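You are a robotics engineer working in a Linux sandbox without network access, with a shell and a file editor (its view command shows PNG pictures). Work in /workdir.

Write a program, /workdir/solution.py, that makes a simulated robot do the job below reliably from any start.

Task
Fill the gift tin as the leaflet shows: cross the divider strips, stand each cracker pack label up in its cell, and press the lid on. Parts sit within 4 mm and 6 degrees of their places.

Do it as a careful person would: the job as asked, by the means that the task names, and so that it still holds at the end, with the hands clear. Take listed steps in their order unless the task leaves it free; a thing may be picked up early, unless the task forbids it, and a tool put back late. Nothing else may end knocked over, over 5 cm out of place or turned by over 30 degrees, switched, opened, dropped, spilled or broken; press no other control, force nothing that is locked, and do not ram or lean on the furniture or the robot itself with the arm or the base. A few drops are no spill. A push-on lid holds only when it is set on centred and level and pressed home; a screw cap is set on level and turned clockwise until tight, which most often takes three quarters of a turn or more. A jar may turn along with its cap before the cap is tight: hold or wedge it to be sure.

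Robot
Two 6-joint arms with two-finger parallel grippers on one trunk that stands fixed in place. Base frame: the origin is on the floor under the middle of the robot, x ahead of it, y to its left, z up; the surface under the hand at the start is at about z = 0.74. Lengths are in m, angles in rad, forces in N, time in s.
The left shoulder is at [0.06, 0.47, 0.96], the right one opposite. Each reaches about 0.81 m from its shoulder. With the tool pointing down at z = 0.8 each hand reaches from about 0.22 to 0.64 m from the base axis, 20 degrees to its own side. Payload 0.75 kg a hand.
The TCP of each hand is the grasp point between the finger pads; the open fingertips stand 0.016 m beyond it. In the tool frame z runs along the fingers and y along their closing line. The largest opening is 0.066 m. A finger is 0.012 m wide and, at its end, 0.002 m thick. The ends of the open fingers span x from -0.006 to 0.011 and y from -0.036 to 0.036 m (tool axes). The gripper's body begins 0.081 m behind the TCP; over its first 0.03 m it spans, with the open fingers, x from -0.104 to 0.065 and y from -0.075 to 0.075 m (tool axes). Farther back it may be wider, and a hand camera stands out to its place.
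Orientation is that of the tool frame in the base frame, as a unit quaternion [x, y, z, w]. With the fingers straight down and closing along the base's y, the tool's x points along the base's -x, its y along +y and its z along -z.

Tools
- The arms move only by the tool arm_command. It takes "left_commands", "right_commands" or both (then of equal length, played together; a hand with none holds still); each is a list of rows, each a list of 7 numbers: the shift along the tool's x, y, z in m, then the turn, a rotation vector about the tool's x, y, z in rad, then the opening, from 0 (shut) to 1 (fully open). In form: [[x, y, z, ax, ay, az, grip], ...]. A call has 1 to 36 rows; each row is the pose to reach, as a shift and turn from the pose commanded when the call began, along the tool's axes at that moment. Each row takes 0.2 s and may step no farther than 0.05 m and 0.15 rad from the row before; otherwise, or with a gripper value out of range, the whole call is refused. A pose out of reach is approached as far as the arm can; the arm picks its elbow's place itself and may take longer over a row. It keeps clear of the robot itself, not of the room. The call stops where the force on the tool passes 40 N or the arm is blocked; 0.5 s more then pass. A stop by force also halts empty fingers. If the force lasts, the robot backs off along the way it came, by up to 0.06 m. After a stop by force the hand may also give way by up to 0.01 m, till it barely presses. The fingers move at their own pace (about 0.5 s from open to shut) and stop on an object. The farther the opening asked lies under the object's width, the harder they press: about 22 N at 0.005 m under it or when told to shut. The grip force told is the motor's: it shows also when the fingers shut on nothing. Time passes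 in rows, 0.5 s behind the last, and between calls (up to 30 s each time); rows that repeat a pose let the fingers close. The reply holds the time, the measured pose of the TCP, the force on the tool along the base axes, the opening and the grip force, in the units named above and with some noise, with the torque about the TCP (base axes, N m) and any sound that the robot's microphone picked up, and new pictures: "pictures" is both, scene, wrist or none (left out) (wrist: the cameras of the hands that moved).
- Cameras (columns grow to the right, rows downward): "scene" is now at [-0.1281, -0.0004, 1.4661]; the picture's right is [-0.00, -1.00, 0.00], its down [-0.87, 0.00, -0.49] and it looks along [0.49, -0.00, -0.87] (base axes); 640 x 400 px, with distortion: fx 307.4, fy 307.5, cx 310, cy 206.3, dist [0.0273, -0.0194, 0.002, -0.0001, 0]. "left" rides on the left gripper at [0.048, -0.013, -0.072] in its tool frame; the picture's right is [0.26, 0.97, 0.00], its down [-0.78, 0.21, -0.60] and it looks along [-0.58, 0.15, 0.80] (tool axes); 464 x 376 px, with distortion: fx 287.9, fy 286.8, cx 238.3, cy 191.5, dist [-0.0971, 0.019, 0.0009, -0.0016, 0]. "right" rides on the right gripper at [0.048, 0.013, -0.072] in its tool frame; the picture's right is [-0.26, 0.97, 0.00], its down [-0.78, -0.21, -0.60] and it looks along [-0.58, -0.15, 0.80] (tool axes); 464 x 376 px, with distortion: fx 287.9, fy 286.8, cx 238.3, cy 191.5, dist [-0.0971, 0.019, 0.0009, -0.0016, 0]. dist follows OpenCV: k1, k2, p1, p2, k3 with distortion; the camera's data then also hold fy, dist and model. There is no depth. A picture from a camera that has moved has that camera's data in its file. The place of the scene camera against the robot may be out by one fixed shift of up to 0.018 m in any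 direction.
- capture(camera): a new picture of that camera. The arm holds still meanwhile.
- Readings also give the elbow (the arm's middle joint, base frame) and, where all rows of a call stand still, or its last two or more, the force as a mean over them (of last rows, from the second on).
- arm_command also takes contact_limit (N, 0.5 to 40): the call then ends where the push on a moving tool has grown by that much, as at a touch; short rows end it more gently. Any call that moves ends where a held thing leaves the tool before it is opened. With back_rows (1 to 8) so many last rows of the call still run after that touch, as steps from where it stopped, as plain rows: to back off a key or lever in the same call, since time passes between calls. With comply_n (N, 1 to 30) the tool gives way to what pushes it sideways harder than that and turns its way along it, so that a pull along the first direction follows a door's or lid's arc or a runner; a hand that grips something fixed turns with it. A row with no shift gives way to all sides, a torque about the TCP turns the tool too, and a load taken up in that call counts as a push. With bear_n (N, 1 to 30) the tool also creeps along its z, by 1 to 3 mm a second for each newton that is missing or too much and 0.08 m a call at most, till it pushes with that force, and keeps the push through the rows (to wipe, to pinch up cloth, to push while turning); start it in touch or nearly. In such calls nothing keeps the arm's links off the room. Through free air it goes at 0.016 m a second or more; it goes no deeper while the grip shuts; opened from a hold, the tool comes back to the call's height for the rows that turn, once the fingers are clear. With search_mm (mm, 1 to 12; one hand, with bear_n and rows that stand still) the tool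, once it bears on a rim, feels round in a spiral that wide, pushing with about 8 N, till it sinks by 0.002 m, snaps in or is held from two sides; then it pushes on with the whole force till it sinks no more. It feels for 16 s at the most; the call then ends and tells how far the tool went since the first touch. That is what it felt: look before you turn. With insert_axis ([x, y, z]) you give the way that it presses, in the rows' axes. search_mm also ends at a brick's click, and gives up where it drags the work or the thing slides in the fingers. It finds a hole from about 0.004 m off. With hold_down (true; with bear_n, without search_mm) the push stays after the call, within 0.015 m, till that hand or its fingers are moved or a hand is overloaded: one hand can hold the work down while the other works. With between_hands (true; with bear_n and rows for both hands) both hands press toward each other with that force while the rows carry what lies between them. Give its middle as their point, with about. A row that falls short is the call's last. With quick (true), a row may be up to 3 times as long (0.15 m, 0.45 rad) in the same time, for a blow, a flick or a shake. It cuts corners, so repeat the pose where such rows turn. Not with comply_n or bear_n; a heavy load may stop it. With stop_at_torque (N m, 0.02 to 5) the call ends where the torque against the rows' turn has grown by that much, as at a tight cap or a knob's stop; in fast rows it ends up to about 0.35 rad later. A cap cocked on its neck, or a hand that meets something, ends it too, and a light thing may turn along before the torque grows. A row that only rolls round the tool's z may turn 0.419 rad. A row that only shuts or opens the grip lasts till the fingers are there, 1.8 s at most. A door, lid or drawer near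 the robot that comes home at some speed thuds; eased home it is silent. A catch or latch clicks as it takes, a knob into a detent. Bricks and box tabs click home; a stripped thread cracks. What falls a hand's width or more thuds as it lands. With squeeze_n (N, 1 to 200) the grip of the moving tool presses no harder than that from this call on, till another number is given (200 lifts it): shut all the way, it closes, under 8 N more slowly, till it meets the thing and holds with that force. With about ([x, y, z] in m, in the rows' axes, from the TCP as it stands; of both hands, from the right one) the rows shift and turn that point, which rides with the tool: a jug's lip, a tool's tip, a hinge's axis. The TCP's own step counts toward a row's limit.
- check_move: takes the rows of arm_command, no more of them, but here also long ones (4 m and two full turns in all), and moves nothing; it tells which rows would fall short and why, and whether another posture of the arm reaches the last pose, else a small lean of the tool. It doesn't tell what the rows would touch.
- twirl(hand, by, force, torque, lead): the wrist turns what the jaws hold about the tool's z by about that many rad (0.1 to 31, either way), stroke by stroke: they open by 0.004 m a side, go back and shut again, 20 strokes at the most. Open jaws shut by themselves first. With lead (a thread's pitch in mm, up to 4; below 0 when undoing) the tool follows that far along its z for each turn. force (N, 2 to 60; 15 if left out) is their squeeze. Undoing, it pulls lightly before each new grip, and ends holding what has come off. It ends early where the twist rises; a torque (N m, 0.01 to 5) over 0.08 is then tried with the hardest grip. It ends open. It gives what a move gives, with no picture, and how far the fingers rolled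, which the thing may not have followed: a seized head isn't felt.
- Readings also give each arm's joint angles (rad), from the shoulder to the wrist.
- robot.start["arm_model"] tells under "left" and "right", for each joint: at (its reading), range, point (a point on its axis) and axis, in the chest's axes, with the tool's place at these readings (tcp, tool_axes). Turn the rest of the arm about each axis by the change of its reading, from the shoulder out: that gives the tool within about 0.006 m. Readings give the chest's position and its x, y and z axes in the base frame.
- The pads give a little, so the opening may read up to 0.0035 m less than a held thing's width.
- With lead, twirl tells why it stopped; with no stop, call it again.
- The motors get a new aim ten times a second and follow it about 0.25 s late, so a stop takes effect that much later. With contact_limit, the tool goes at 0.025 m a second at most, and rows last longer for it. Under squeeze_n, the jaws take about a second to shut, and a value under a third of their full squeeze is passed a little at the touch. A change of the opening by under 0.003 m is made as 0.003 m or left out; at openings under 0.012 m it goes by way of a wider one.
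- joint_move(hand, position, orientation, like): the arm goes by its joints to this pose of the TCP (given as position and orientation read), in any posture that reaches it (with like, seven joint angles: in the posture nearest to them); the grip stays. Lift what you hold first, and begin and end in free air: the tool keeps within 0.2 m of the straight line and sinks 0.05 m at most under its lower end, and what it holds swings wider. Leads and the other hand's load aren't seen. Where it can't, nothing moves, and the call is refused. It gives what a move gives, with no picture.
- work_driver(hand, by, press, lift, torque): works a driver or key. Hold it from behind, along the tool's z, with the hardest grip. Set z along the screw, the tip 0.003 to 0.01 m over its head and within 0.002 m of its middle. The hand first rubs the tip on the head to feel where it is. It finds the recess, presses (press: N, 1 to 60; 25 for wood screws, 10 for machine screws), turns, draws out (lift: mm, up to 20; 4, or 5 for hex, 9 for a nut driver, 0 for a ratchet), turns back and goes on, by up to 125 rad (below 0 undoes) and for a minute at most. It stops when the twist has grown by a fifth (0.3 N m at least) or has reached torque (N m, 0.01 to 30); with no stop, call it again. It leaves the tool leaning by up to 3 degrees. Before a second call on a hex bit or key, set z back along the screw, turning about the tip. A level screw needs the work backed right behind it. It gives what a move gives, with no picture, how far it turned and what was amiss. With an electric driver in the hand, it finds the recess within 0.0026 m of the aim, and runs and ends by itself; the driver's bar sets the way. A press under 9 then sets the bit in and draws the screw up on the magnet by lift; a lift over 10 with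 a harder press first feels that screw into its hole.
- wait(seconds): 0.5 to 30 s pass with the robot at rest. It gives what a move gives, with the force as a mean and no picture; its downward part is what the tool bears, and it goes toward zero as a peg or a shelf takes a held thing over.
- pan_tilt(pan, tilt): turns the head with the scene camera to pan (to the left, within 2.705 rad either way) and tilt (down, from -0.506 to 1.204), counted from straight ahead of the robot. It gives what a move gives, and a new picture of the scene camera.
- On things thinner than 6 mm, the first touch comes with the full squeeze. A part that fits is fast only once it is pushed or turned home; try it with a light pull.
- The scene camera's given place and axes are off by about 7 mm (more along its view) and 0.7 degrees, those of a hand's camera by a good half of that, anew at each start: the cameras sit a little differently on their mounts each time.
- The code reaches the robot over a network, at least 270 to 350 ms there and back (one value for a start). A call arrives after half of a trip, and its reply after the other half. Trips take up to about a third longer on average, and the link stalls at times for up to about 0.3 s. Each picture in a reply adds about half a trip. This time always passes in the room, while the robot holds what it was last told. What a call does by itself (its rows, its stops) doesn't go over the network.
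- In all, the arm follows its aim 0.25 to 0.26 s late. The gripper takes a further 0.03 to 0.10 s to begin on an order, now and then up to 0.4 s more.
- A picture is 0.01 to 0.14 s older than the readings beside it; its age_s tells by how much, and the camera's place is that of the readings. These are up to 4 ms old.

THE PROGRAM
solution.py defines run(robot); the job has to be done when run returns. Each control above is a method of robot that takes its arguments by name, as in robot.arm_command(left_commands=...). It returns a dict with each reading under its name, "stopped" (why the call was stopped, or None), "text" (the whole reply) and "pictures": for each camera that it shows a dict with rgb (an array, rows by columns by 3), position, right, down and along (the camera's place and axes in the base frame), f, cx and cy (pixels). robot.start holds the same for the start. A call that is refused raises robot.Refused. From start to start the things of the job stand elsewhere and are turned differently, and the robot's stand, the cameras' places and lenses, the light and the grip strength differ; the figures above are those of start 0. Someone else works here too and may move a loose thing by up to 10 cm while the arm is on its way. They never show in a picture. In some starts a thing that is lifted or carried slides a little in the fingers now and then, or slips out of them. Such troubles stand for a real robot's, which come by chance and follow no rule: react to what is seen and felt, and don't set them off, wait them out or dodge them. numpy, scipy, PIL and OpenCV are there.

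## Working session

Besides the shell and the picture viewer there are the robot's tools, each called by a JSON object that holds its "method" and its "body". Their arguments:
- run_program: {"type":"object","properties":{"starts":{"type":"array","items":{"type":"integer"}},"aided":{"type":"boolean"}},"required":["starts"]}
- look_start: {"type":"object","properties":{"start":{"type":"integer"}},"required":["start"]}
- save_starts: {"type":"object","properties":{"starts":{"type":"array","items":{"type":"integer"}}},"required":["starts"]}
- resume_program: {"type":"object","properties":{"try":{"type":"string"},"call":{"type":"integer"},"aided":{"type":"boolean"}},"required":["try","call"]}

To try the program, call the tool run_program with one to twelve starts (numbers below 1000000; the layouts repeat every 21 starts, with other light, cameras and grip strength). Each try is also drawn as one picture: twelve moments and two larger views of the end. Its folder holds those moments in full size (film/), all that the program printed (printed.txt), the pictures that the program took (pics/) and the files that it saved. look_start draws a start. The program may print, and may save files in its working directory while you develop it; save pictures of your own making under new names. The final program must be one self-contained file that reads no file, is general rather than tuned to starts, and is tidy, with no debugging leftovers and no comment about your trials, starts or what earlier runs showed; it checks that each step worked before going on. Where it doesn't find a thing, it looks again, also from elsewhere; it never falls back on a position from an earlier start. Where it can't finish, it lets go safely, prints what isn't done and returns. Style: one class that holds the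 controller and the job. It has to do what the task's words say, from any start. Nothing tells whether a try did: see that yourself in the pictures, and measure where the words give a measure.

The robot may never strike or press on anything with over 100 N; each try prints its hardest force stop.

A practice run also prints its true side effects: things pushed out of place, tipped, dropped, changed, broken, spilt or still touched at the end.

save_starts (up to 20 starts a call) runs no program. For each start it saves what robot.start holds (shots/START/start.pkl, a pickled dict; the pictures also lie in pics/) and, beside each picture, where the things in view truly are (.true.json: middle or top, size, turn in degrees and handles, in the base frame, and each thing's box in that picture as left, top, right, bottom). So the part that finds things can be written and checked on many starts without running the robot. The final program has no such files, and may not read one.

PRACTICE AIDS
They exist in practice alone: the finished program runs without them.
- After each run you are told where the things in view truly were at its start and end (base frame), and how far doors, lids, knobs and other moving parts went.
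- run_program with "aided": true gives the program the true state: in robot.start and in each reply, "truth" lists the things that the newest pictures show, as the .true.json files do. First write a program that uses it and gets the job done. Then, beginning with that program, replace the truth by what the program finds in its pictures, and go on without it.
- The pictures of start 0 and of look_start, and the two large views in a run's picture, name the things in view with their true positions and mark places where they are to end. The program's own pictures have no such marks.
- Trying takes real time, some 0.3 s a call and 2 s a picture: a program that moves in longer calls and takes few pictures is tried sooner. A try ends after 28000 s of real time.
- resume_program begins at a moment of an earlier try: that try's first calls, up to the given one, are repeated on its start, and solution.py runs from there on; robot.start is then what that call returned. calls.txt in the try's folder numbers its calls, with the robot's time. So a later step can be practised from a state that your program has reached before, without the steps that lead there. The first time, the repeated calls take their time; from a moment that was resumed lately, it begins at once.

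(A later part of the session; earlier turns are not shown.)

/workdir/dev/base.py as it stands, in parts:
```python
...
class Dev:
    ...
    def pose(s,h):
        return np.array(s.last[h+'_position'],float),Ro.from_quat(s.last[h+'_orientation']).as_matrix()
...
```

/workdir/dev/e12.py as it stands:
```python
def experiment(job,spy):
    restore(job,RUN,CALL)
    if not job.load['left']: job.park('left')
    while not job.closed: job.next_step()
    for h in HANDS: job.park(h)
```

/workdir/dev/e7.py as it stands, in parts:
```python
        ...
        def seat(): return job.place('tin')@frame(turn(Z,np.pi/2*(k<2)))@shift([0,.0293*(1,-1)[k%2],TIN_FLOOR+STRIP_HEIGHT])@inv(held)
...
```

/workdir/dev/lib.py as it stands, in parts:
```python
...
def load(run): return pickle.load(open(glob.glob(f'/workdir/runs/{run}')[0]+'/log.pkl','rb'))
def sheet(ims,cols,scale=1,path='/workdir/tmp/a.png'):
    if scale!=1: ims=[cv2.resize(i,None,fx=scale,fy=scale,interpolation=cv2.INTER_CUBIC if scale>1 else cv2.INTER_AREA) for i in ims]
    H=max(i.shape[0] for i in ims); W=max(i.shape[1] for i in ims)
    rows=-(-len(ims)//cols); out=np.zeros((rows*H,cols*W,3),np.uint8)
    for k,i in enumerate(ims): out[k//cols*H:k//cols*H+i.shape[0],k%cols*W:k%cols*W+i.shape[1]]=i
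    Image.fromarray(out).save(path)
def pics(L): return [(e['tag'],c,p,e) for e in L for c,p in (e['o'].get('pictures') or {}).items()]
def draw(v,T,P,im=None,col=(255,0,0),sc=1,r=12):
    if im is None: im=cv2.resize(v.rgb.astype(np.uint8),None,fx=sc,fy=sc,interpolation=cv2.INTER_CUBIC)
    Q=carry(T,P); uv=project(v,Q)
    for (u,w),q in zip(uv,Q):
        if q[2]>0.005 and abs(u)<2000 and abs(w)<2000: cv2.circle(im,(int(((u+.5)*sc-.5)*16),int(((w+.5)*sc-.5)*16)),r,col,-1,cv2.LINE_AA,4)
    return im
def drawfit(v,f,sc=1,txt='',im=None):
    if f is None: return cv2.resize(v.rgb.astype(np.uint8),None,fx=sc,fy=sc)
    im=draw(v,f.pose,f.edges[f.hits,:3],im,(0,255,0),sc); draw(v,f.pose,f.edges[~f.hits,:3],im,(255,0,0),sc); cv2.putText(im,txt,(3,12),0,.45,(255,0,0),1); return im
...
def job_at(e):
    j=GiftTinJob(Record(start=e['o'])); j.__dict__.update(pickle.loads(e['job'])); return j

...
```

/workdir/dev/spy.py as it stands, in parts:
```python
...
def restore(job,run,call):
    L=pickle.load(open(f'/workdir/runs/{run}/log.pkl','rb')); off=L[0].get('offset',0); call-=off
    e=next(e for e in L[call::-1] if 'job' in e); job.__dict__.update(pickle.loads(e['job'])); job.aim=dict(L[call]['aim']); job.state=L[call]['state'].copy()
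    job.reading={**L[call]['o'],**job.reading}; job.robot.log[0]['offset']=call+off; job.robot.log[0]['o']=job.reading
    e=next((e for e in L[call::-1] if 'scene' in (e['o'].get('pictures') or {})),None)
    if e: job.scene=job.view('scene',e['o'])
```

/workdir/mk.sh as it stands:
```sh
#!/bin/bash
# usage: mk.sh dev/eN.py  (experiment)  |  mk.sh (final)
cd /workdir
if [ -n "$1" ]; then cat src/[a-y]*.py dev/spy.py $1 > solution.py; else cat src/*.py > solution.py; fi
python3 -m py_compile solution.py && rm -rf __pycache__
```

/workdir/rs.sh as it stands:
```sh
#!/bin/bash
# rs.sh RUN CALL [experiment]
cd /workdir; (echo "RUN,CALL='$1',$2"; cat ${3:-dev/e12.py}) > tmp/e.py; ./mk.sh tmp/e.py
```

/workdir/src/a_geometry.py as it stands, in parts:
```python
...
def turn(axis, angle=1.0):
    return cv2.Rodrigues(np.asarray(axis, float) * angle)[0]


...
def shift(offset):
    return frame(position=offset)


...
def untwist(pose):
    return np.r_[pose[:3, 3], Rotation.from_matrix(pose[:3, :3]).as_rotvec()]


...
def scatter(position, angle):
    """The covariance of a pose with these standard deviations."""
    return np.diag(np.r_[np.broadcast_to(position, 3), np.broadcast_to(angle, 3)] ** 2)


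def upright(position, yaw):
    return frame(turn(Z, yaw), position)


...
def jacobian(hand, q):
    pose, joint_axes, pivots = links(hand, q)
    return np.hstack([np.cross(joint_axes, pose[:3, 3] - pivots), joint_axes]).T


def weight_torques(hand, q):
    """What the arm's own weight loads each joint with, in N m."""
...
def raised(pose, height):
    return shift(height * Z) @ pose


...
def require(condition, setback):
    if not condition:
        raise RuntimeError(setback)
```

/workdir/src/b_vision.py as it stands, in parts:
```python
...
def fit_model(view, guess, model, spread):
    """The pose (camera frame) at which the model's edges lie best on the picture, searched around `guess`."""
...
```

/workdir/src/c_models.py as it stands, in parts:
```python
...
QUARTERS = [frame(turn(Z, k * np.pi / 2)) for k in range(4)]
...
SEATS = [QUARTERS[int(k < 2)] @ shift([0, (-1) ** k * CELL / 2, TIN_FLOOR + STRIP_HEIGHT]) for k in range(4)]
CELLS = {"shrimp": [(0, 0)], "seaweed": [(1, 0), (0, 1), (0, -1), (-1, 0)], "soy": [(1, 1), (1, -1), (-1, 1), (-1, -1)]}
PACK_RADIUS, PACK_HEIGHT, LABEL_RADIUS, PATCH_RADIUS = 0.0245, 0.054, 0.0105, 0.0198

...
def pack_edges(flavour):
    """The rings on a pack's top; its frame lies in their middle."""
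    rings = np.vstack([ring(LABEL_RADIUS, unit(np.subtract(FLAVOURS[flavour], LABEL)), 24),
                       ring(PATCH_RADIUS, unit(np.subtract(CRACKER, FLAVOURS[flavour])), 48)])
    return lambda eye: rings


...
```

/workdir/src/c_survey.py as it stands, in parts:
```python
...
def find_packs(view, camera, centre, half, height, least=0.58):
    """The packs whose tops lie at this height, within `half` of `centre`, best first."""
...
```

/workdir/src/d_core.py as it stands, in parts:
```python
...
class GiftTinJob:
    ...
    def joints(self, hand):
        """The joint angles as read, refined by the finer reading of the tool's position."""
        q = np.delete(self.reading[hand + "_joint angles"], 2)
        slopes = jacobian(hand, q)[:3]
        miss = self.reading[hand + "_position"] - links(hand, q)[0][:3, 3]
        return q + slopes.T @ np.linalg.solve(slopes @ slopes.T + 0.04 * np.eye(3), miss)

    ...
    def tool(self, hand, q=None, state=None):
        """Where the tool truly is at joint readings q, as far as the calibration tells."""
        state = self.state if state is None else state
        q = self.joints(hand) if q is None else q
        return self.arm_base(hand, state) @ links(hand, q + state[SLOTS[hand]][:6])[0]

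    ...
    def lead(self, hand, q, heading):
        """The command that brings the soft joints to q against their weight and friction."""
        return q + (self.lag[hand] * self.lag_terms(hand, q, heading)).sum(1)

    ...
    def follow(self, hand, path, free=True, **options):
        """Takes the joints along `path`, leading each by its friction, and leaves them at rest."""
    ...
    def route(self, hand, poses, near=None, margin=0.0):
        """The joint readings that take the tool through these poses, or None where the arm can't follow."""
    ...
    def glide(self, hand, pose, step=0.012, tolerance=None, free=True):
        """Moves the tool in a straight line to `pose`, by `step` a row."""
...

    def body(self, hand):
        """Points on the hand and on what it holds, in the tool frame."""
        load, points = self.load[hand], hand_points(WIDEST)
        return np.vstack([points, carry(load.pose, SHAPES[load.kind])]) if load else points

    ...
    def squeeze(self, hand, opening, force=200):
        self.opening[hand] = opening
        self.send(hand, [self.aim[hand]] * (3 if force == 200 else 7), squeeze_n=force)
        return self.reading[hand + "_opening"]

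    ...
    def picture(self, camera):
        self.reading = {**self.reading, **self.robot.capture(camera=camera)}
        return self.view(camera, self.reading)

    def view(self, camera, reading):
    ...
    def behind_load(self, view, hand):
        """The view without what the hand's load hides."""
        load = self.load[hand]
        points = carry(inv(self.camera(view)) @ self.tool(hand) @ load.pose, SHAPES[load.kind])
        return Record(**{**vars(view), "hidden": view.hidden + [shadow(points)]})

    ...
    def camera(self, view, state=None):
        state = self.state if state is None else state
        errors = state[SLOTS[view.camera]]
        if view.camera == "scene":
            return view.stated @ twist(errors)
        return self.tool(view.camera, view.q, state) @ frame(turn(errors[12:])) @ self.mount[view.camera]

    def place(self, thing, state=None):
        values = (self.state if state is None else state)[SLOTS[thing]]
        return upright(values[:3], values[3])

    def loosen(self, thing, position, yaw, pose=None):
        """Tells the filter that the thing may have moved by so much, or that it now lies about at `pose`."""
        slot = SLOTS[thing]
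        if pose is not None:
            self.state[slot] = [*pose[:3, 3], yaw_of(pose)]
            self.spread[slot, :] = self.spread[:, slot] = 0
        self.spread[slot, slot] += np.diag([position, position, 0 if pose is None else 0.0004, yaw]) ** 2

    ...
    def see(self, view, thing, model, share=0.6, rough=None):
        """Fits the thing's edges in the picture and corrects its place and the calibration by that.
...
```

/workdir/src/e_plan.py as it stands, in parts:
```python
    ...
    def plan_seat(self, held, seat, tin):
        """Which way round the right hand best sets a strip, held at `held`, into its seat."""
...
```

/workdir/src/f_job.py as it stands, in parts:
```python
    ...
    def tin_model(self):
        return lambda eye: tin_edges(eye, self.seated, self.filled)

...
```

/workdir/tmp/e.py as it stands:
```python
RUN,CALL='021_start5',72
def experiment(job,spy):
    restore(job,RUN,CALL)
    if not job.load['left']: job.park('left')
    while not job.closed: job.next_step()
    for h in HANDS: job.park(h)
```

View /workdir/tmp/a.png

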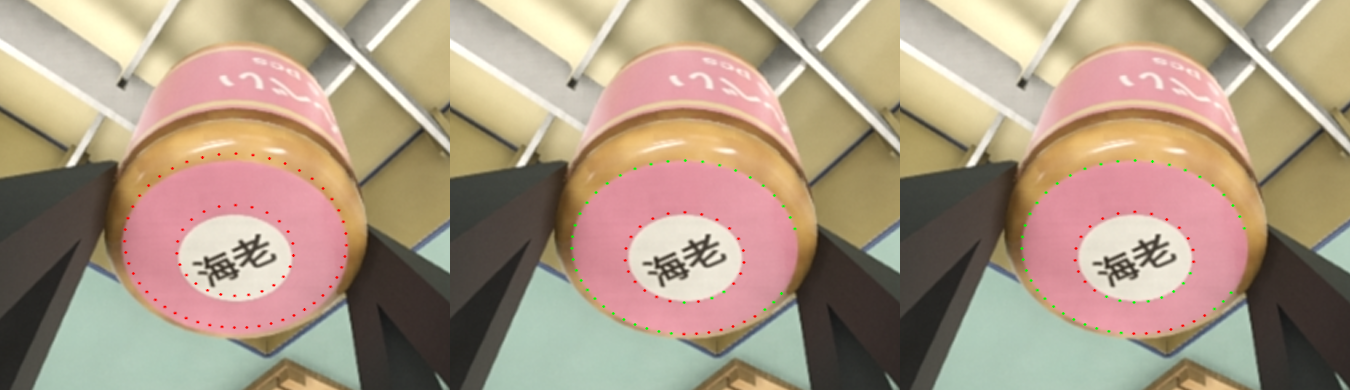

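```bash
cd /workdir && python3 - <<'E'
exec(open('/workdir/dev/lib.py').read())
P=pics(load('022_start5')); t,c,p,e=P[17]; j=job_at(e); v=j.view(c,e['o'])
G=inv(j.camera(v))@j.tool(c)@j.load[c].pose
for lr,pr in ((.0102,.0203),(.0103,.0203),(.0104,.0204),(.0102,.0206)):
    LABEL_RADIUS,PATCH_RADIUS=lr,pr
    f=fit_model(v,G,pack_edges('shrimp'),scatter([0.004, 0.001, 0.004], [0.03, 0.08, 0.001])); r=norm(f.edges[:,:2],axis=1)
    print(lr,pr,round(f.share,2),untwist(inv(G)@f.pose)*1000,np.median(f.misses[r<.015]),np.median(f.misses[r>.015]))
t,c,p,e=P[16]; j=job_at(e); v=j.view(c,e['o'])
for lr,pr in ((.0102,.0203),(.0105,.0198)):
  LABEL_RADIUS,PATCH_RADIUS=lr,pr
  for pk in find_packs(v,j.camera(v),np.array([.52,.14,0]),.15,.794):
    G=inv(j.camera(v))@upright(pk.top,0); f=fit_model(v,G,pack_edges(pk.flavour),scatter(.005,.005)); r=norm(f.edges[:,:2],axis=1)
    print(pk.flavour,round(pk.score,2),round(f.share,2),(j.camera(v)@f.pose)[:3,3]*1000,np.median(f.misses[r<.015]),np.median(f.misses[r>.015]))
E
```

```text
0.0102 0.0203 0.9 [ 1.24  0.29  0.51 -3.82 10.47 -0.  ] 0.1384396630937128 0.015346787870805428
0.0103 0.0203 0.88 [ 1.28  0.29  0.46 -4.12 12.12 -0.  ] -0.0718018660557103 0.06674351798371338
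0.0104 0.0204 0.88 [ 1.56  0.34  0.11 -3.85 12.24 -0.  ] -0.16394386406864514 0.08049620926949638
0.0102 0.0206 0.88 [ 2.07  0.45 -0.54 -2.41  8.69  0.01] 0.5306245903217248 0.0015919216602832964
soy 0.87 1.0 [530.4  188.03 792.4 ] 0.22403321604036353 -0.0497036575522691
seaweed 0.75 1.0 [653.36 130.93 792.72] 0.20769286822176697 -0.08925025516885761
shrimp 0.7 0.99 [522.69 102.14 793.2 ] 0.09999549686228416 -0.03260642355114347
soy 0.87 0.9 [528.91 186.4  795.86] -0.8061105604485808 0.004394015254100563
seaweed 0.74 1.0 [651.24 130.58 794.39] -0.1820993200112121 0.07561128171203389
shrimp 0.68 0.86 [521.35 102.43 796.68] -0.9206575304788702 0.03792730812074368
```

```bash
cd /workdir && python3 - <<'E'
s=open('src/c_models.py').read()
s=s.replace("0.0245, 0.054, 0.0105, 0.0198","0.0245, 0.054, 0.0103, 0.0203")
open('src/c_models.py','w').write(s)
s=open('src/d_core.py').read()
s=s.replace('''    def body(self, hand):''','''    def work_down(self, hand, pose):
        """Lowers the tool in small circles, wider where its load catches; tells whether it got to `pose`."""
        shares, radius = np.linspace(0, 1, 17)[1:], 0.001
        circles = np.array([turn(Z, 5 * np.pi * share) @ X * min(1, 2 * np.sin(np.pi * share)) for share in shares])
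        height = self.tool(hand)[2, 3] - pose[2, 3]
        while height > 0.0025 and radius < 0.003:
            goal = max(-0.001, height - 0.01)
            heights = height + (goal - height) * np.minimum(1, 1.4 * shares)
            poses = [shift(radius * circle + up * Z) @ pose for circle, up in zip(circles, heights)]
            path = self.route(hand, poses, self.joints(hand))
            require(path is not None and self.follow(hand, path, free=False), f"the {hand} arm was stopped")
            before, height = height, self.tool(hand)[2, 3] - pose[2, 3]
            radius += 0.0006 * (before - height < 0.004)
        return height <= 0.0025

    def body(self, hand):''')
open('src/d_core.py','w').write(s)
E
cat > dev/e13.py <<'E'
def experiment(job,spy):
    restore(job,RUN,CALL); h='right'; load=job.load[h]
    plan=job.plan_seat(load.pose,3,job.place('tin'))
    for dx,dy,dw in ((0,0,0),(1,1,0),(-1,-1,0),(1,-2,0),(-1,2,0),(0,0,1),(0,3,0),(0,-3,0)):
        seated=lambda z: raised(job.place('tin')@plan.seat@upright([dx/1000,dy/1000,0],np.radians(dw))@inv(load.pose),z)
        job.glide(h,seated(.04),.004,free=False); n=len(spy.log); ok=job.work_down(h,seated(0))
        hs=[(job_tool(job,e)-seated(0))[2,3]*1000 for e in spy.log[n:]]
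        job.picture('left'); st=[t['centre'][2] for t in spy.truth if 'strip' in t['name'] and 'div' in t['name']]
        print(dx,dy,dw,ok,np.array(hs),st,[t['centre'][:2] for t in spy.truth if 'gift' in t['name']])
        job.glide(h,raised(job.tool(h),.045),.004,free=False); job.loosen('tin',.002,.01)
        job.see(job.behind_load(job.picture(h),h),'tin',job.tin_model(),.5)
def job_tool(job,e): return job.tool('right',np.delete(e['o']['right_joint angles'],2))
E
./rs.sh 022_start5 128 dev/e13.py
```

```text
(no output)
```

{"method": "resume_program", "body": {"try": "022_start5", "call": 128, "aided": true}}

```text
start 5: the program ran to its end; ended at 713 s after 81 calls; force stops 0; side effects: tin strip is still touched; tin strip does not stay where it was left; tin strip does not stay where it was left; tin strip does not stay where it was left; picture: runs/023_start5/film.png
truly, at the start (base frame, m): gift tin middle [0.378, -0.005, 0.772], turned -93.0 degrees; divider strip middle [0.52, -0.135, 0.765], turned 4.0 degrees; divider strip middle [0.522, -0.169, 0.765], turned 4.0 degrees; divider strip middle [0.524, -0.203, 0.765], turned 4.0 degrees; divider strip middle [0.526, -0.237, 0.765], turned 4.0 degrees; seaweed cracker pack middle [0.597, -0.071, 0.767], turned -61.0 degrees; soy cracker pack middle [0.527, 0.188, 0.767], turned 48.0 degrees; soy cracker pack middle [0.34, 0.201, 0.767], turned 139.0 degrees; soy cracker pack middle [0.433, 0.182, 0.767], turned 23.0 degrees; seaweed cracker pack middle [0.386, 0.294, 0.767], turned -110.0 degrees; shrimp cracker pack middle [0.52, 0.103, 0.767], turned 107.0 degrees; seaweed cracker pack middle [0.712, 0.239, 0.767], turned 156.0 degrees; seaweed cracker pack middle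 [0.648, 0.132, 0.767], turned -179.0 degrees; soy cracker pack middle [0.631, 0.282, 0.767], turned 13.0 degrees; tin lid middle [0.392, -0.387, 0.794], turned -61.0 degrees; scorched heating bar middle [0.53, 0.505, 0.758], turned 0.0 degrees
truly, at the end (base frame, m): gift tin middle [0.384, -0.017, 0.808], turned -85.0 degrees; divider strip middle [0.356, -0.02, 0.798], turned 95.0 degrees; divider strip middle [0.414, -0.016, 0.797], turned 95.0 degrees; divider strip middle [0.382, 0.011, 0.793], turned -175.0 degrees; divider strip middle [0.386, -0.038, 0.824], turned -2.0 degrees; seaweed cracker pack middle [0.597, -0.071, 0.767], turned -61.0 degrees; soy cracker pack middle [0.527, 0.188, 0.767], turned 48.0 degrees; soy cracker pack middle [0.34, 0.201, 0.767], turned 139.0 degrees; soy cracker pack middle [0.433, 0.182, 0.767], turned 23.0 degrees; seaweed cracker pack middle [0.386, 0.294, 0.767], turned -110.0 degrees; shrimp cracker pack middle [0.52, 0.103, 0.767], turned 107.0 degrees; seaweed cracker pack middle [0.712, 0.239, 0.767], turned 156.0 degrees; seaweed cracker pack middle [0.648, 0.132, 0.767], turned -179.0 degrees; soy cracker pack middle [0.631, 0.282, 0.767], turned 13.0 degrees; tin lid middle [0.392, -0.387, 0.794], turned -61.0 degrees; strip rack middle [0.523, -0.186, 0.749], turned -86.0 degrees
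0 0 0 True [31.4 28.3 19.6 10.5  1.5] [0.761, 0.761, 0.761, 0.762] [[0.379, -0.006]]
1 1 0 False [32.9 27.1 25.3 23.1 23.7 23.7] [0.761, 0.761, 0.761, 0.785] [[0.382, -0.003]]
-1 -1 0 False [34.4 27.  19.1 17.5 17.3 17.  16.5] [0.761, 0.761, 0.761, 0.778] [[0.379, -0.01]]
1 -2 0 True [31.7 26.  16.4  7.2  0.5] [0.761, 0.761, 0.761, 0.762] [[0.382, -0.01]]
-1 2 0 False [35.8 30.3 25.7 23.5 23.  22.6 22.4] [0.761, 0.761, 0.761, 0.785] [[0.386, -0.009]]
0 0 1 False [33.3 27.  23.2 22.6 22.9 22.6 21.8] [0.761, 0.761, 0.761, 0.785] [[0.385, -0.015]]
0 3 0 False [27.4 22.5 23.3 22.5 22.7 22.8] [0.761, 0.761, 0.761, 0.785] [[0.386, -0.011]]
0 -3 0 False [28.4 22.7 22.4 22.8 21.6 22.5] [0.761, 0.761, 0.761, 0.785] [[0.386, -0.017]]
calls 82 pics 16
```

```bash
cd /workdir && cat > dev/e13.py <<'E'
def experiment(job,spy):
    restore(job,RUN,CALL); h='right'; load=job.load[h]
    plan=job.plan_seat(load.pose,job.seated,job.place('tin'))
    for dx,dy,dw in ((0,1.5,0),(0,-1.5,0),(0,3,0),(0,-3,0),(0,0,1.2),(2,0,0)):
        seated=lambda z: raised(job.place('tin')@plan.seat@upright([dx/1000,dy/1000,0],np.radians(dw))@inv(load.pose),z)
        job.glide(h,seated(.04),.004,.001,free=False); hs=[]
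        for z in (.028,.016,.004):
            job.glide(h,seated(z),.003,free=False); hs.append((job.tool(h)-seated(0))[2,3]*1000)
            if hs[-1]>z*1000+6: break
        job.picture('right'); st=[t['centre'][2] for t in spy.truth if 'div' in t['name']]
        print(dx,dy,dw,np.array(hs),st,[t['centre'][:2] for t in spy.truth if 'gift' in t['name']])
        job.glide(h,seated(.06),.004,free=False); job.loosen('tin',.002,.01)
        job.see(job.behind_load(job.picture(h),h),'tin',job.tin_model(),.5)
E
./rs.sh 020_start5 39 dev/e13.py
```

```text
(no output)
```

{"method": "resume_program", "body": {"try": "020_start5", "call": 39, "aided": true}}

```text
start 5: the program ran to its end; ended at 254 s after 52 calls; force stops 0; side effects: tin strip is still touched; picture: runs/024_start5/film.png
truly, at the start (base frame, m): gift tin middle [0.378, -0.005, 0.772], turned -93.0 degrees; divider strip middle [0.52, -0.135, 0.765], turned 4.0 degrees; divider strip middle [0.522, -0.169, 0.765], turned 4.0 degrees; divider strip middle [0.524, -0.203, 0.765], turned 4.0 degrees; divider strip middle [0.526, -0.237, 0.765], turned 4.0 degrees; seaweed cracker pack middle [0.597, -0.071, 0.767], turned -61.0 degrees; soy cracker pack middle [0.527, 0.188, 0.767], turned 48.0 degrees; soy cracker pack middle [0.34, 0.201, 0.767], turned 139.0 degrees; soy cracker pack middle [0.433, 0.182, 0.767], turned 23.0 degrees; seaweed cracker pack middle [0.386, 0.294, 0.767], turned -110.0 degrees; shrimp cracker pack middle [0.52, 0.103, 0.767], turned 107.0 degrees; seaweed cracker pack middle [0.712, 0.239, 0.767], turned 156.0 degrees; seaweed cracker pack middle [0.648, 0.132, 0.767], turned -179.0 degrees; soy cracker pack middle [0.631, 0.282,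 0.767], turned 13.0 degrees; tin lid middle [0.392, -0.387, 0.794], turned -61.0 degrees; scorched heating bar middle [0.53, 0.505, 0.758], turned 0.0 degrees
truly, at the end (base frame, m): gift tin middle [0.375, -0.007, 0.772], turned -94.0 degrees; divider strip middle [0.347, -0.004, 0.819], turned 86.0 degrees; divider strip middle [0.522, -0.169, 0.765], turned 4.0 degrees; divider strip middle [0.524, -0.203, 0.765], turned 4.0 degrees; divider strip middle [0.526, -0.237, 0.765], turned 4.0 degrees; soy cracker pack middle [0.527, 0.188, 0.767], turned 48.0 degrees; soy cracker pack middle [0.34, 0.201, 0.767], turned 139.0 degrees; soy cracker pack middle [0.433, 0.182, 0.767], turned 23.0 degrees; seaweed cracker pack middle [0.386, 0.294, 0.767], turned -110.0 degrees; shrimp cracker pack middle [0.52, 0.103, 0.767], turned 107.0 degrees; seaweed cracker pack middle [0.712, 0.239, 0.767], turned 156.0 degrees; seaweed cracker pack middle [0.648, 0.132, 0.767], turned -179.0 degrees; soy cracker pack middle [0.631, 0.282, 0.767], turned 13.0 degrees; tin lid middle [0.392, -0.387, 0.794], turned -61.0 degrees; strip rack middle [0.523, -0.186, 0.749], turned -86.0 degrees
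0 1.5 0 [27.  12.4  3.7] [0.763, 0.765, 0.765, 0.765] [[0.376, -0.008]]
0 -1.5 0 [27.4 15.2  2.9] [0.762, 0.765, 0.765, 0.765] [[0.377, -0.008]]
0 3 0 [29.7 25. ] [0.785, 0.765, 0.765, 0.765] [[0.378, -0.006]]
0 -3 0 [31.1 31. ] [0.791, 0.765, 0.765, 0.765] [[0.374, -0.004]]
0 0 1.2 [24.6 12.4  3. ] [0.763, 0.765, 0.765, 0.765] [[0.374, -0.008]]
2 0 0 [26.5 12.7  4.1] [0.764, 0.765, 0.765, 0.765] [[0.375, -0.007]]
calls 53 pics 12
```

```bash
cd /workdir && cat > dev/e13.py <<'E'
def experiment(job,spy):
    restore(job,RUN,CALL); h='right'; load=job.load[h]
    plan=job.plan_seat(load.pose,job.seated,job.place('tin'))
    for dx,dy,dw in ((0,0,0),(1,1,0),(-1,-1,0),(1,-2,0),(-1,2,0),(0,0,1)):
        seated=lambda z: raised(job.place('tin')@plan.seat@upright([dx/1000,dy/1000,0],np.radians(dw))@inv(load.pose),z)
        job.glide(h,seated(.04),.004,free=False); hs=[]; z=.036; c=0
        while z>0 and c<4:
            z-=.005; job.glide(h,seated(z),.002,free=False); S=inv(job.place('tin')@plan.seat)@job.tool(h)@load.pose
            hs.append('%.0f:%.0f(%.1f,%.1f)'%(z*1000,S[2,3]*1000,S[0,3]*1000,S[1,3]*1000))
            if S[2,3]>z+.0042:
                c+=1; z=S[2,3]+.004; job.glide(h,seated(z),.002,free=False); hs.append('^')
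        job.picture('right'); st=[t['centre'][2] for t in spy.truth if 'div' in t['name']]
        print(dx,dy,dw,*hs,st[-1],[t['centre'][:2] for t in spy.truth if 'gift' in t['name']])
        job.glide(h,seated(.06),.004,free=False); job.loosen('tin',.002,.01)
        job.see(job.behind_load(job.picture(h),h),'tin',job.tin_model(),.5)
E
./rs.sh 022_start5 128 dev/e13.py
```

```text
(no output)
```

{"method": "resume_program", "body": {"try": "022_start5", "call": 128, "aided": true}}

```text
start 5: the program ran to its end; ended at 675 s after 95 calls; force stops 0; side effects: tin strip is still touched; picture: runs/025_start5/film.png
truly, at the start (base frame, m): gift tin middle [0.378, -0.005, 0.772], turned -93.0 degrees; divider strip middle [0.52, -0.135, 0.765], turned 4.0 degrees; divider strip middle [0.522, -0.169, 0.765], turned 4.0 degrees; divider strip middle [0.524, -0.203, 0.765], turned 4.0 degrees; divider strip middle [0.526, -0.237, 0.765], turned 4.0 degrees; seaweed cracker pack middle [0.597, -0.071, 0.767], turned -61.0 degrees; soy cracker pack middle [0.527, 0.188, 0.767], turned 48.0 degrees; soy cracker pack middle [0.34, 0.201, 0.767], turned 139.0 degrees; soy cracker pack middle [0.433, 0.182, 0.767], turned 23.0 degrees; seaweed cracker pack middle [0.386, 0.294, 0.767], turned -110.0 degrees; shrimp cracker pack middle [0.52, 0.103, 0.767], turned 107.0 degrees; seaweed cracker pack middle [0.712, 0.239, 0.767], turned 156.0 degrees; seaweed cracker pack middle [0.648, 0.132, 0.767], turned -179.0 degrees; soy cracker pack middle [0.631, 0.282, 0.767], turned 13.0 degrees; tin lid middle [0.392, -0.387, 0.794], turned -61.0 degrees; scorched heating bar middle [0.53, 0.505, 0.758], turned 0.0 degrees
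truly, at the end (base frame, m): gift tin middle [0.373, -0.018, 0.772], turned -95.0 degrees; divider strip middle [0.344, -0.015, 0.761], turned 85.0 degrees; divider strip middle [0.403, -0.02, 0.761], turned 85.0 degrees; divider strip middle [0.377, 0.012, 0.761], turned 175.0 degrees; divider strip middle [0.371, -0.046, 0.822], turned -5.0 degrees; seaweed cracker pack middle [0.597, -0.071, 0.767], turned -61.0 degrees; soy cracker pack middle [0.527, 0.188, 0.767], turned 48.0 degrees; soy cracker pack middle [0.34, 0.201, 0.767], turned 139.0 degrees; soy cracker pack middle [0.433, 0.182, 0.767], turned 23.0 degrees; seaweed cracker pack middle [0.386, 0.294, 0.767], turned -110.0 degrees; shrimp cracker pack middle [0.52, 0.103, 0.767], turned 107.0 degrees; seaweed cracker pack middle [0.712, 0.239, 0.767], turned 156.0 degrees; seaweed cracker pack middle [0.648, 0.132, 0.767], turned -179.0 degrees; soy cracker pack middle [0.631, 0.282, 0.767], turned 13.0 degrees; tin lid middle [0.392, -0.387, 0.794], turned -61.0 degrees; strip rack middle [0.523, -0.186, 0.749], turned -86.0 degrees
0 0 0 31:32(0.2,0.3) 26:30(0.6,2.0) ^ 29:30(0.0,-0.7) 24:25(0.5,0.6) 19:20(0.5,0.0) 14:16(-0.3,-0.4) 9:11(0.1,-0.1) 4:6(0.1,0.4) -1:1(0.6,-0.0) 0.762 [[0.378, -0.006]]
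1 1 0 31:32(0.8,2.5) 26:29(0.9,2.6) 21:29(1.0,3.0) ^ 28:30(1.4,1.7) 23:28(1.3,1.6) ^ 27:30(1.5,1.3) 22:28(2.0,3.1) ^ 27:30(1.6,0.8) 22:28(1.8,1.7) ^ 0.795 [[0.38, -0.008]]
-1 -1 0 31:33(-0.9,-1.7) 26:29(-0.7,-0.4) 21:24(-0.9,-0.8) 16:18(-1.4,-1.4) 11:13(-0.2,-0.3) 6:8(-1.2,-1.1) 1:4(-0.9,-0.7) -4:1(0.2,0.6) ^ 0:2(-1.0,-1.0) -5:1(0.1,0.2) ^ 0:3(-0.1,-0.4) -5:1(0.6,0.5) ^ -0:3(-1.0,-1.1) 0.764 [[0.378, -0.009]]
1 -2 0 31:33(0.3,-2.4) 26:30(0.4,-1.7) 21:23(0.5,-1.3) 16:20(1.5,-0.6) ^ 19:24(0.7,-2.5) 14:18(1.3,-1.8) 9:13(1.6,-1.7) 4:9(1.8,-1.4) -1:2(2.0,-1.2) 0.763 [[0.38, -0.011]]
-1 2 0 31:36(-0.1,3.5) ^ 35:38(-0.6,1.5) 30:33(-1.1,3.4) 25:30(-0.5,4.5) ^ 29:33(-0.5,2.8) ^ 32:33(-0.7,0.8) 27:30(-1.2,0.2) 22:30(-0.5,2.2) ^ 0.793 [[0.376, -0.015]]
0 0 1 31:36(-0.2,1.4) ^ 35:35(-0.3,-2.8) 30:31(-0.8,-2.4) 25:28(-0.6,-1.4) 20:22(-1.4,-2.2) 15:17(-0.8,-1.4) 10:13(-0.4,-1.0) 5:8(-0.5,-1.2) -0:2(-0.3,-1.5) 0.763 [[0.375, -0.016]]
calls 96 pics 12
```

```bash
cd /workdir && cat > dev/e13.py <<'E'
def experiment(job,spy):
    restore(job,RUN,CALL); h='right'; load=job.load[h]
    plan=job.plan_seat(load.pose,job.seated,job.place('tin'))
    for dx,dy,dw in ((0,0,0),(1,1,0),(-1,-1,0),(1,-2,0),(-1,2,0),(0,0,1),(0,2.5,0)):
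        seated=lambda z,k=1: raised(job.place('tin')@plan.seat@upright([k*dx/1000,k*dy/1000,0],k*np.radians(dw))@inv(load.pose),z)
        job.glide(h,seated(.04),.004,.001); hs=[]
        for z in (.027,):
            job.glide(h,seated(z),.002,free=False); S=inv(job.place('tin')@plan.seat)@job.tool(h)@load.pose
            hs.append('%.0f:%.0f(%.1f,%.1f)'%(z*1000,S[2,3]*1000,S[0,3]*1000,S[1,3]*1000))
        job.squeeze(h,.013)
        job.picture('left'); st=[(t['centre'][2],t['tilt']) for t in spy.truth if 'div' in t['name']]
        print(dx,dy,dw,*hs,st[-1],[t['centre'][:2] for t in spy.truth if 'gift' in t['name']])
        job.glide(h,seated(st[-1][0]-.761,0),.004,.001); job.squeeze(h,0)
        job.glide(h,seated(.06,0),.004,free=False); job.loosen('tin',.002,.01)
        job.see(job.behind_load(job.picture(h),h),'tin',job.tin_model(),.5)
E
./rs.sh 022_start5 128 dev/e13.py
```

```text
(no output)
```

{"method": "resume_program", "body": {"try": "022_start5", "call": 128, "aided": true}}

```text
start 5: the program ran to its end; ended at 549 s after 62 calls; force stops 0; side effects: tin strip is still touched; picture: runs/026_start5/film.png
truly, at the start (base frame, m): gift tin middle [0.378, -0.005, 0.772], turned -93.0 degrees; divider strip middle [0.52, -0.135, 0.765], turned 4.0 degrees; divider strip middle [0.522, -0.169, 0.765], turned 4.0 degrees; divider strip middle [0.524, -0.203, 0.765], turned 4.0 degrees; divider strip middle [0.526, -0.237, 0.765], turned 4.0 degrees; seaweed cracker pack middle [0.597, -0.071, 0.767], turned -61.0 degrees; soy cracker pack middle [0.527, 0.188, 0.767], turned 48.0 degrees; soy cracker pack middle [0.34, 0.201, 0.767], turned 139.0 degrees; soy cracker pack middle [0.433, 0.182, 0.767], turned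 23.0 degrees; seaweed cracker pack middle [0.386, 0.294, 0.767], turned -110.0 degrees; shrimp cracker pack middle [0.52, 0.103, 0.767], turned 107.0 degrees; seaweed cracker pack middle [0.712, 0.239, 0.767], turned 156.0 degrees; seaweed cracker pack middle [0.648, 0.132, 0.767], turned -179.0 degrees; soy cracker pack middle [0.631, 0.282, 0.767], turned 13.0 degrees; tin lid middle [0.392, -0.387, 0.794], turned -61.0 degrees; scorched heating bar middle [0.53, 0.505, 0.758], turned 0.0 degrees
truly, at the end (base frame, m): gift tin middle [0.374, -0.018, 0.772], turned -94.0 degrees; divider strip middle [0.345, -0.016, 0.761], turned 86.0 degrees; divider strip middle [0.403, -0.02, 0.761], turned 86.0 degrees; divider strip middle [0.375, 0.011, 0.761], turned 176.0 degrees; divider strip middle [0.372, -0.045, 0.82], turned -4.0 degrees; seaweed cracker pack middle [0.597, -0.071, 0.767], turned -61.0 degrees; soy cracker pack middle [0.527, 0.188, 0.767], turned 48.0 degrees; soy cracker pack middle [0.34, 0.201, 0.767], turned 139.0 degrees; soy cracker pack middle [0.433, 0.182, 0.767], turned 23.0 degrees; seaweed cracker pack middle [0.386, 0.294, 0.767], turned -110.0 degrees; shrimp cracker pack middle [0.52, 0.103, 0.767], turned 107.0 degrees; seaweed cracker pack middle [0.712, 0.239, 0.767], turned 156.0 degrees; seaweed cracker pack middle [0.648, 0.132, 0.767], turned -179.0 degrees; soy cracker pack middle [0.631, 0.282, 0.767], turned 13.0 degrees; tin lid middle [0.392, -0.387, 0.794], turned -61.0 degrees; strip rack middle [0.523, -0.186, 0.749], turned -86.0 degrees
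0 0 0 27:31(0.4,1.0) (0.761, 90) [[0.378, -0.007]]
1 1 0 27:30(0.9,2.2) (0.786, 91) [[0.378, -0.008]]
-1 -1 0 27:29(-1.0,-0.3) (0.786, 90) [[0.377, -0.012]]
1 -2 0 27:30(0.8,-0.8) (0.791, 90) [[0.376, -0.014]]
-1 2 0 27:27(-0.4,0.9) (0.788, 91) [[0.376, -0.014]]
0 0 1 27:27(0.6,-0.3) (0.761, 90) [[0.375, -0.016]]
0 2.5 0 27:29(0.4,2.5) (0.786, 85) [[0.375, -0.016]]
calls 63 pics 14
```

```bash
cd /workdir && python3 - <<'E'
exec(open('/workdir/dev/lib.py').read())
np.set_printoptions(precision=1)
L=load('025_start5'); prev=None
for i,e in enumerate(L[1:],1):
    if e['call']!='arm_command' or not(i<11 or 23<i<33 or 41<i<52): prev=job_at(e).joints('right'); continue
    j=job_at(e); q=j.joints('right'); tgt=e['aim']['right']-(j.lead('right',q,np.zeros(6))-q)
    print(i,'moved',(q-prev)*1000 if prev is not None else '','short',(tgt-q)*1000,round(j.tool('right')[2,3]*1000,1)); prev=q
print(j.lag['right']*1000,weight_torques('right',q),q); print(jacobian('right',q)[:3]*1000)
E
```

```text
1 moved  short [-0.4  0.6 -0.4  0.3 -0.7 -1.6] 822.2
2 moved [ -0.2  12.9   5.   -0.1 -19.4   0. ] short [-0.2  0.7  1.7  0.3 -1.3 -1.6] 813.8
3 moved [ -0.4   1.7   1.7   3.8 -12.1  -2. ] short [ 0.3  6.5  3.4 -3.5 -0.1  0.4] 812.4
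4 moved [-0.1 -7.1 -3.8 -5.  15.4  0. ] short [0.4 1.1 1.2 1.5 3.  0.4] 817.3
5 moved [-0.3  5.4  8.2  1.3 -8.2  0. ] short [ 0.7  3.  -3.3  0.3  0.1  0.4] 812.1
6 moved [ -0.1  11.1  -3.2   1.9 -10.2  -5. ] short [ 0.8 -0.6  3.3 -1.7 -0.5  5.4] 807.0
7 moved [  0.1   4.1   9.7  -2.  -15.9   3. ] short [ 0.7  3.  -3.5  0.3  4.7  2.4] 802.0
8 moved [ 0.9  5.1  3.2 -0.  -4.9  2. ] short [-0.2  5.8 -4.   0.3 -1.   0.4] 798.4
9 moved [ -0.3  10.3  -0.   -0.1 -10.7  -2. ] short [ 0.1  3.6 -1.7  0.4 -0.6  2.4] 792.9
10 moved [  0.5   8.5   1.9   0.2 -12.4   5. ] short [-0.4  3.3 -1.6  0.3  1.5 -2.6] 787.7
24 moved [ 1.2  3.2 -1.6 -0.3 -8.8  2. ] short [-0.8 11.7  0.2  0.5  2.2 -1.7] 810.5
25 moved [-1.2 -8.3 -0.4  0.3 17.8  0. ] short [ 0.5  4.5 -6.5  0.2  6.8 -1.6] 815.0
26 moved [-0.2  5.2  1.9 -1.1 -7.2 -2. ] short [ 0.6  6.6 -4.8  1.3  3.1  0.4] 811.7
27 moved [  0.7   0.7   3.7  -0.4 -10.7   4. ] short [-0.1 13.5 -5.3  1.8  3.  -3.6] 810.3
28 moved [-1.1 -8.  -3.8  1.3 20.8 -2. ] short [ 1.   6.8 -8.2  0.4  3.5 -1.6] 815.6
30 moved [ -0.1 -34.8 -26.5  -1.   64.4   0. ] short [ 1.1  4.2 -8.   1.5  2.7 -1.6] 842.0
32 moved [  0.6  12.5  39.2   1.2 -55.2  -4. ] short [ 1.1  8.  -8.   0.1  2.6 -2.7] 824.1
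42 moved [-0.1  5.9  2.  -0.  -9.4  0. ] short [-0.   6.7 -6.3  0.4  4.2 -1.7] 784.2
43 moved [  0.5   0.4   3.5  -2.8 -13.7   0. ] short [-0.6 14.9 -8.4  3.3  8.  -1.7] 783.1
44 moved [-0.6 -7.9 -5.6 -0.2 25.9  1. ] short [-0.   6.3 -5.8  3.4  1.6 -2.7] 788.9
45 moved [ -0.3   5.3   3.6   1.9 -17.4   0. ] short [ 0.3  9.4 -7.7  1.5  8.9 -2.7] 785.0
46 moved [ 0.4  4.  -0.2 -1.9 -8.8  0. ] short [-0.1 14.  -6.2  3.4  7.8 -2.7] 782.9
47 moved [-0.  -7.8  2.2  3.  21.1  0. ] short [ -0.1   5.  -11.4   0.4   6.3  -2.7] 786.5
48 moved [ -0.    1.7   3.4  -0.  -14.    0. ] short [ -0.1  11.8 -13.1   0.4  10.2  -2.7] 784.7
50 moved [  0.1 -87.3 -38.4   0.  135.9   0. ] short [ -0.2   9.8 -17.4   0.4   6.2  -2.7] 842.3
[[-0.7  0.   2.   0. ]
 [-2.8 -2.7  2.7  1.4]
 [ 2.3 -2.3  2.   1. ]
 [ 0.  -7.   1.7  1. ]
 [-2.2 -4.2  5.   1.1]
 [ 1.7  0.   3.7  0. ]] [ 0.   8.3  3.4  0.  -0.  -0. ] [ 0.9  0.8  1.1 -0.   1.3  1. ]
[[-431.1  -70.4 -172.4 -154.7 -117.1   -0. ]
 [ 318.4  -96.5 -236.3  111.7 -162.1   -0. ]
 [   0.  -535.9 -283.7   -2.9    1.7    0. ]]
```

```bash
cd /workdir && python3 - <<'E'
exec(open('/workdir/dev/lib.py').read())
np.set_printoptions(precision=1)
ims=[]
for run in ('025_start5','024_start5'):
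  P=pics(load(run)); P=[p for p in P if p[0]!='start']
  for i in range(0,12,2):
    t,c,p,e=P[i]; j=job_at(e); v=j.behind_load(j.view(c,e['o']),c); j.loosen('tin',.003,.02); G=inv(j.camera(v))@j.place('tin')
    f=j.see(v,'tin',j.tin_model(),0.); S=inv(j.camera(v)@f.pose@SEATS[j.seated])@j.tool(c)@j.load[c].pose
    if S[0,0]<0: S=S@QUARTERS[2]
    print(run,i,round(f.share,2),len(f.hits),untwist(S)*1000)
    if run[:3]=='025' and i in (0,2,8):
        H=inv(j.camera(v))@j.tool(c)@j.load[c].pose; pts=np.array([[x,y,0] for x in np.linspace(-.086,.086,44) for y in (-.001,.001)])
        ims.append(draw(v,H,pts,drawfit(v,f,1.5),(0,0,255),1.5)[:330,100:560])
sheet(ims,3)
E
```

```text
025_start5 0 0.8 25 [-1.1  0.3  2.   1.7 -2.4 -9.1]
025_start5 2 0.9 49 [ -1.2  -0.1  34.3   3.8   2.3 -18.7]
025_start5 4 0.72 29 [-3.1  0.6  3.7  7.1 -4.9 -6.1]
025_start5 6 0.77 26 [-2.8 -0.2  3.   8.9 -8.1 -8.8]
025_start5 8 0.81 47 [-1.1  2.1 32.4 -3.7  3.9 -9.5]
025_start5 10 0.79 28 [-2.6  0.1  3.2  1.2 -4.3 -8.2]Traceback (most recent call last):
  File "<stdin>", line 8, in <module>
AttributeError: 'NoneType' object has no attribute 'pose'
```

View /workdir/tmp/a.png

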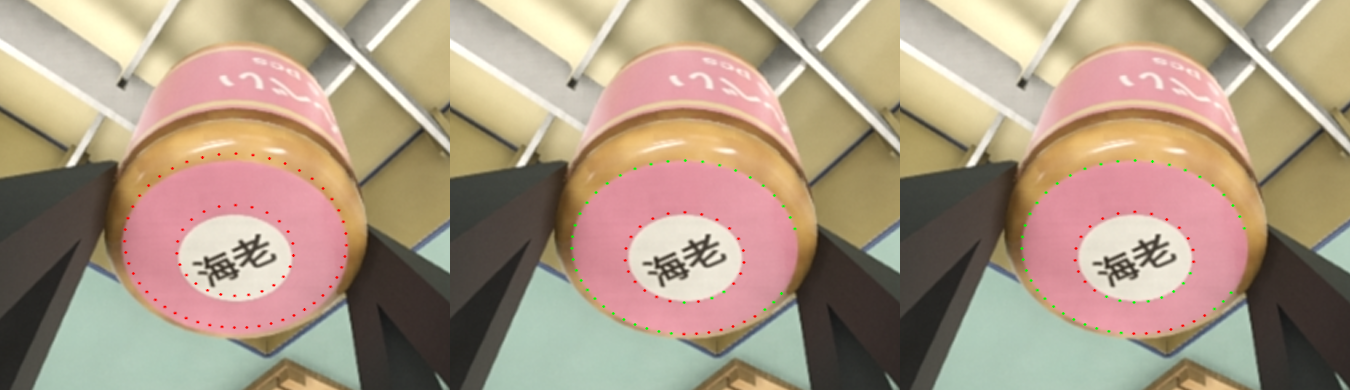

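```bash
cd /workdir && python3 - <<'E'
exec(open('/workdir/dev/lib.py').read())
np.set_printoptions(precision=1)
ims=[]
for run,i in (('025_start5',0),('025_start5',2),('022_start5',8),('022_start5',2),('020_start5',11),('020_start5',15)):
    P=pics(load(run)); P=[p for p in P if p[0]!='start' or run[:3]!='025']
    t,c,p,e=P[i]; j=job_at(e); v=j.view(c,e['o'])
    H=inv(j.camera(v))@j.tool(c)@j.load[c].pose; pts=np.array([[x,y,z] for x in np.linspace(-.086,.086,44) for y,z in ((-.001,0),(.001,0),(0,-.034))])
    ims.append(draw(v,H,pts,None,(255,0,0),1.5)[:480,170:520]); print(inv(H)[:3,3]*1000)
sheet(ims,4)
E
```

```text
[-44.7  10.7  74.8]
[-44.7  10.7  74.8]
[-46.4  10.6  74.2]
[-38.7  10.4  78.3]
[-47.   10.6  73.7]
[-55.5  10.7  69.3]
```

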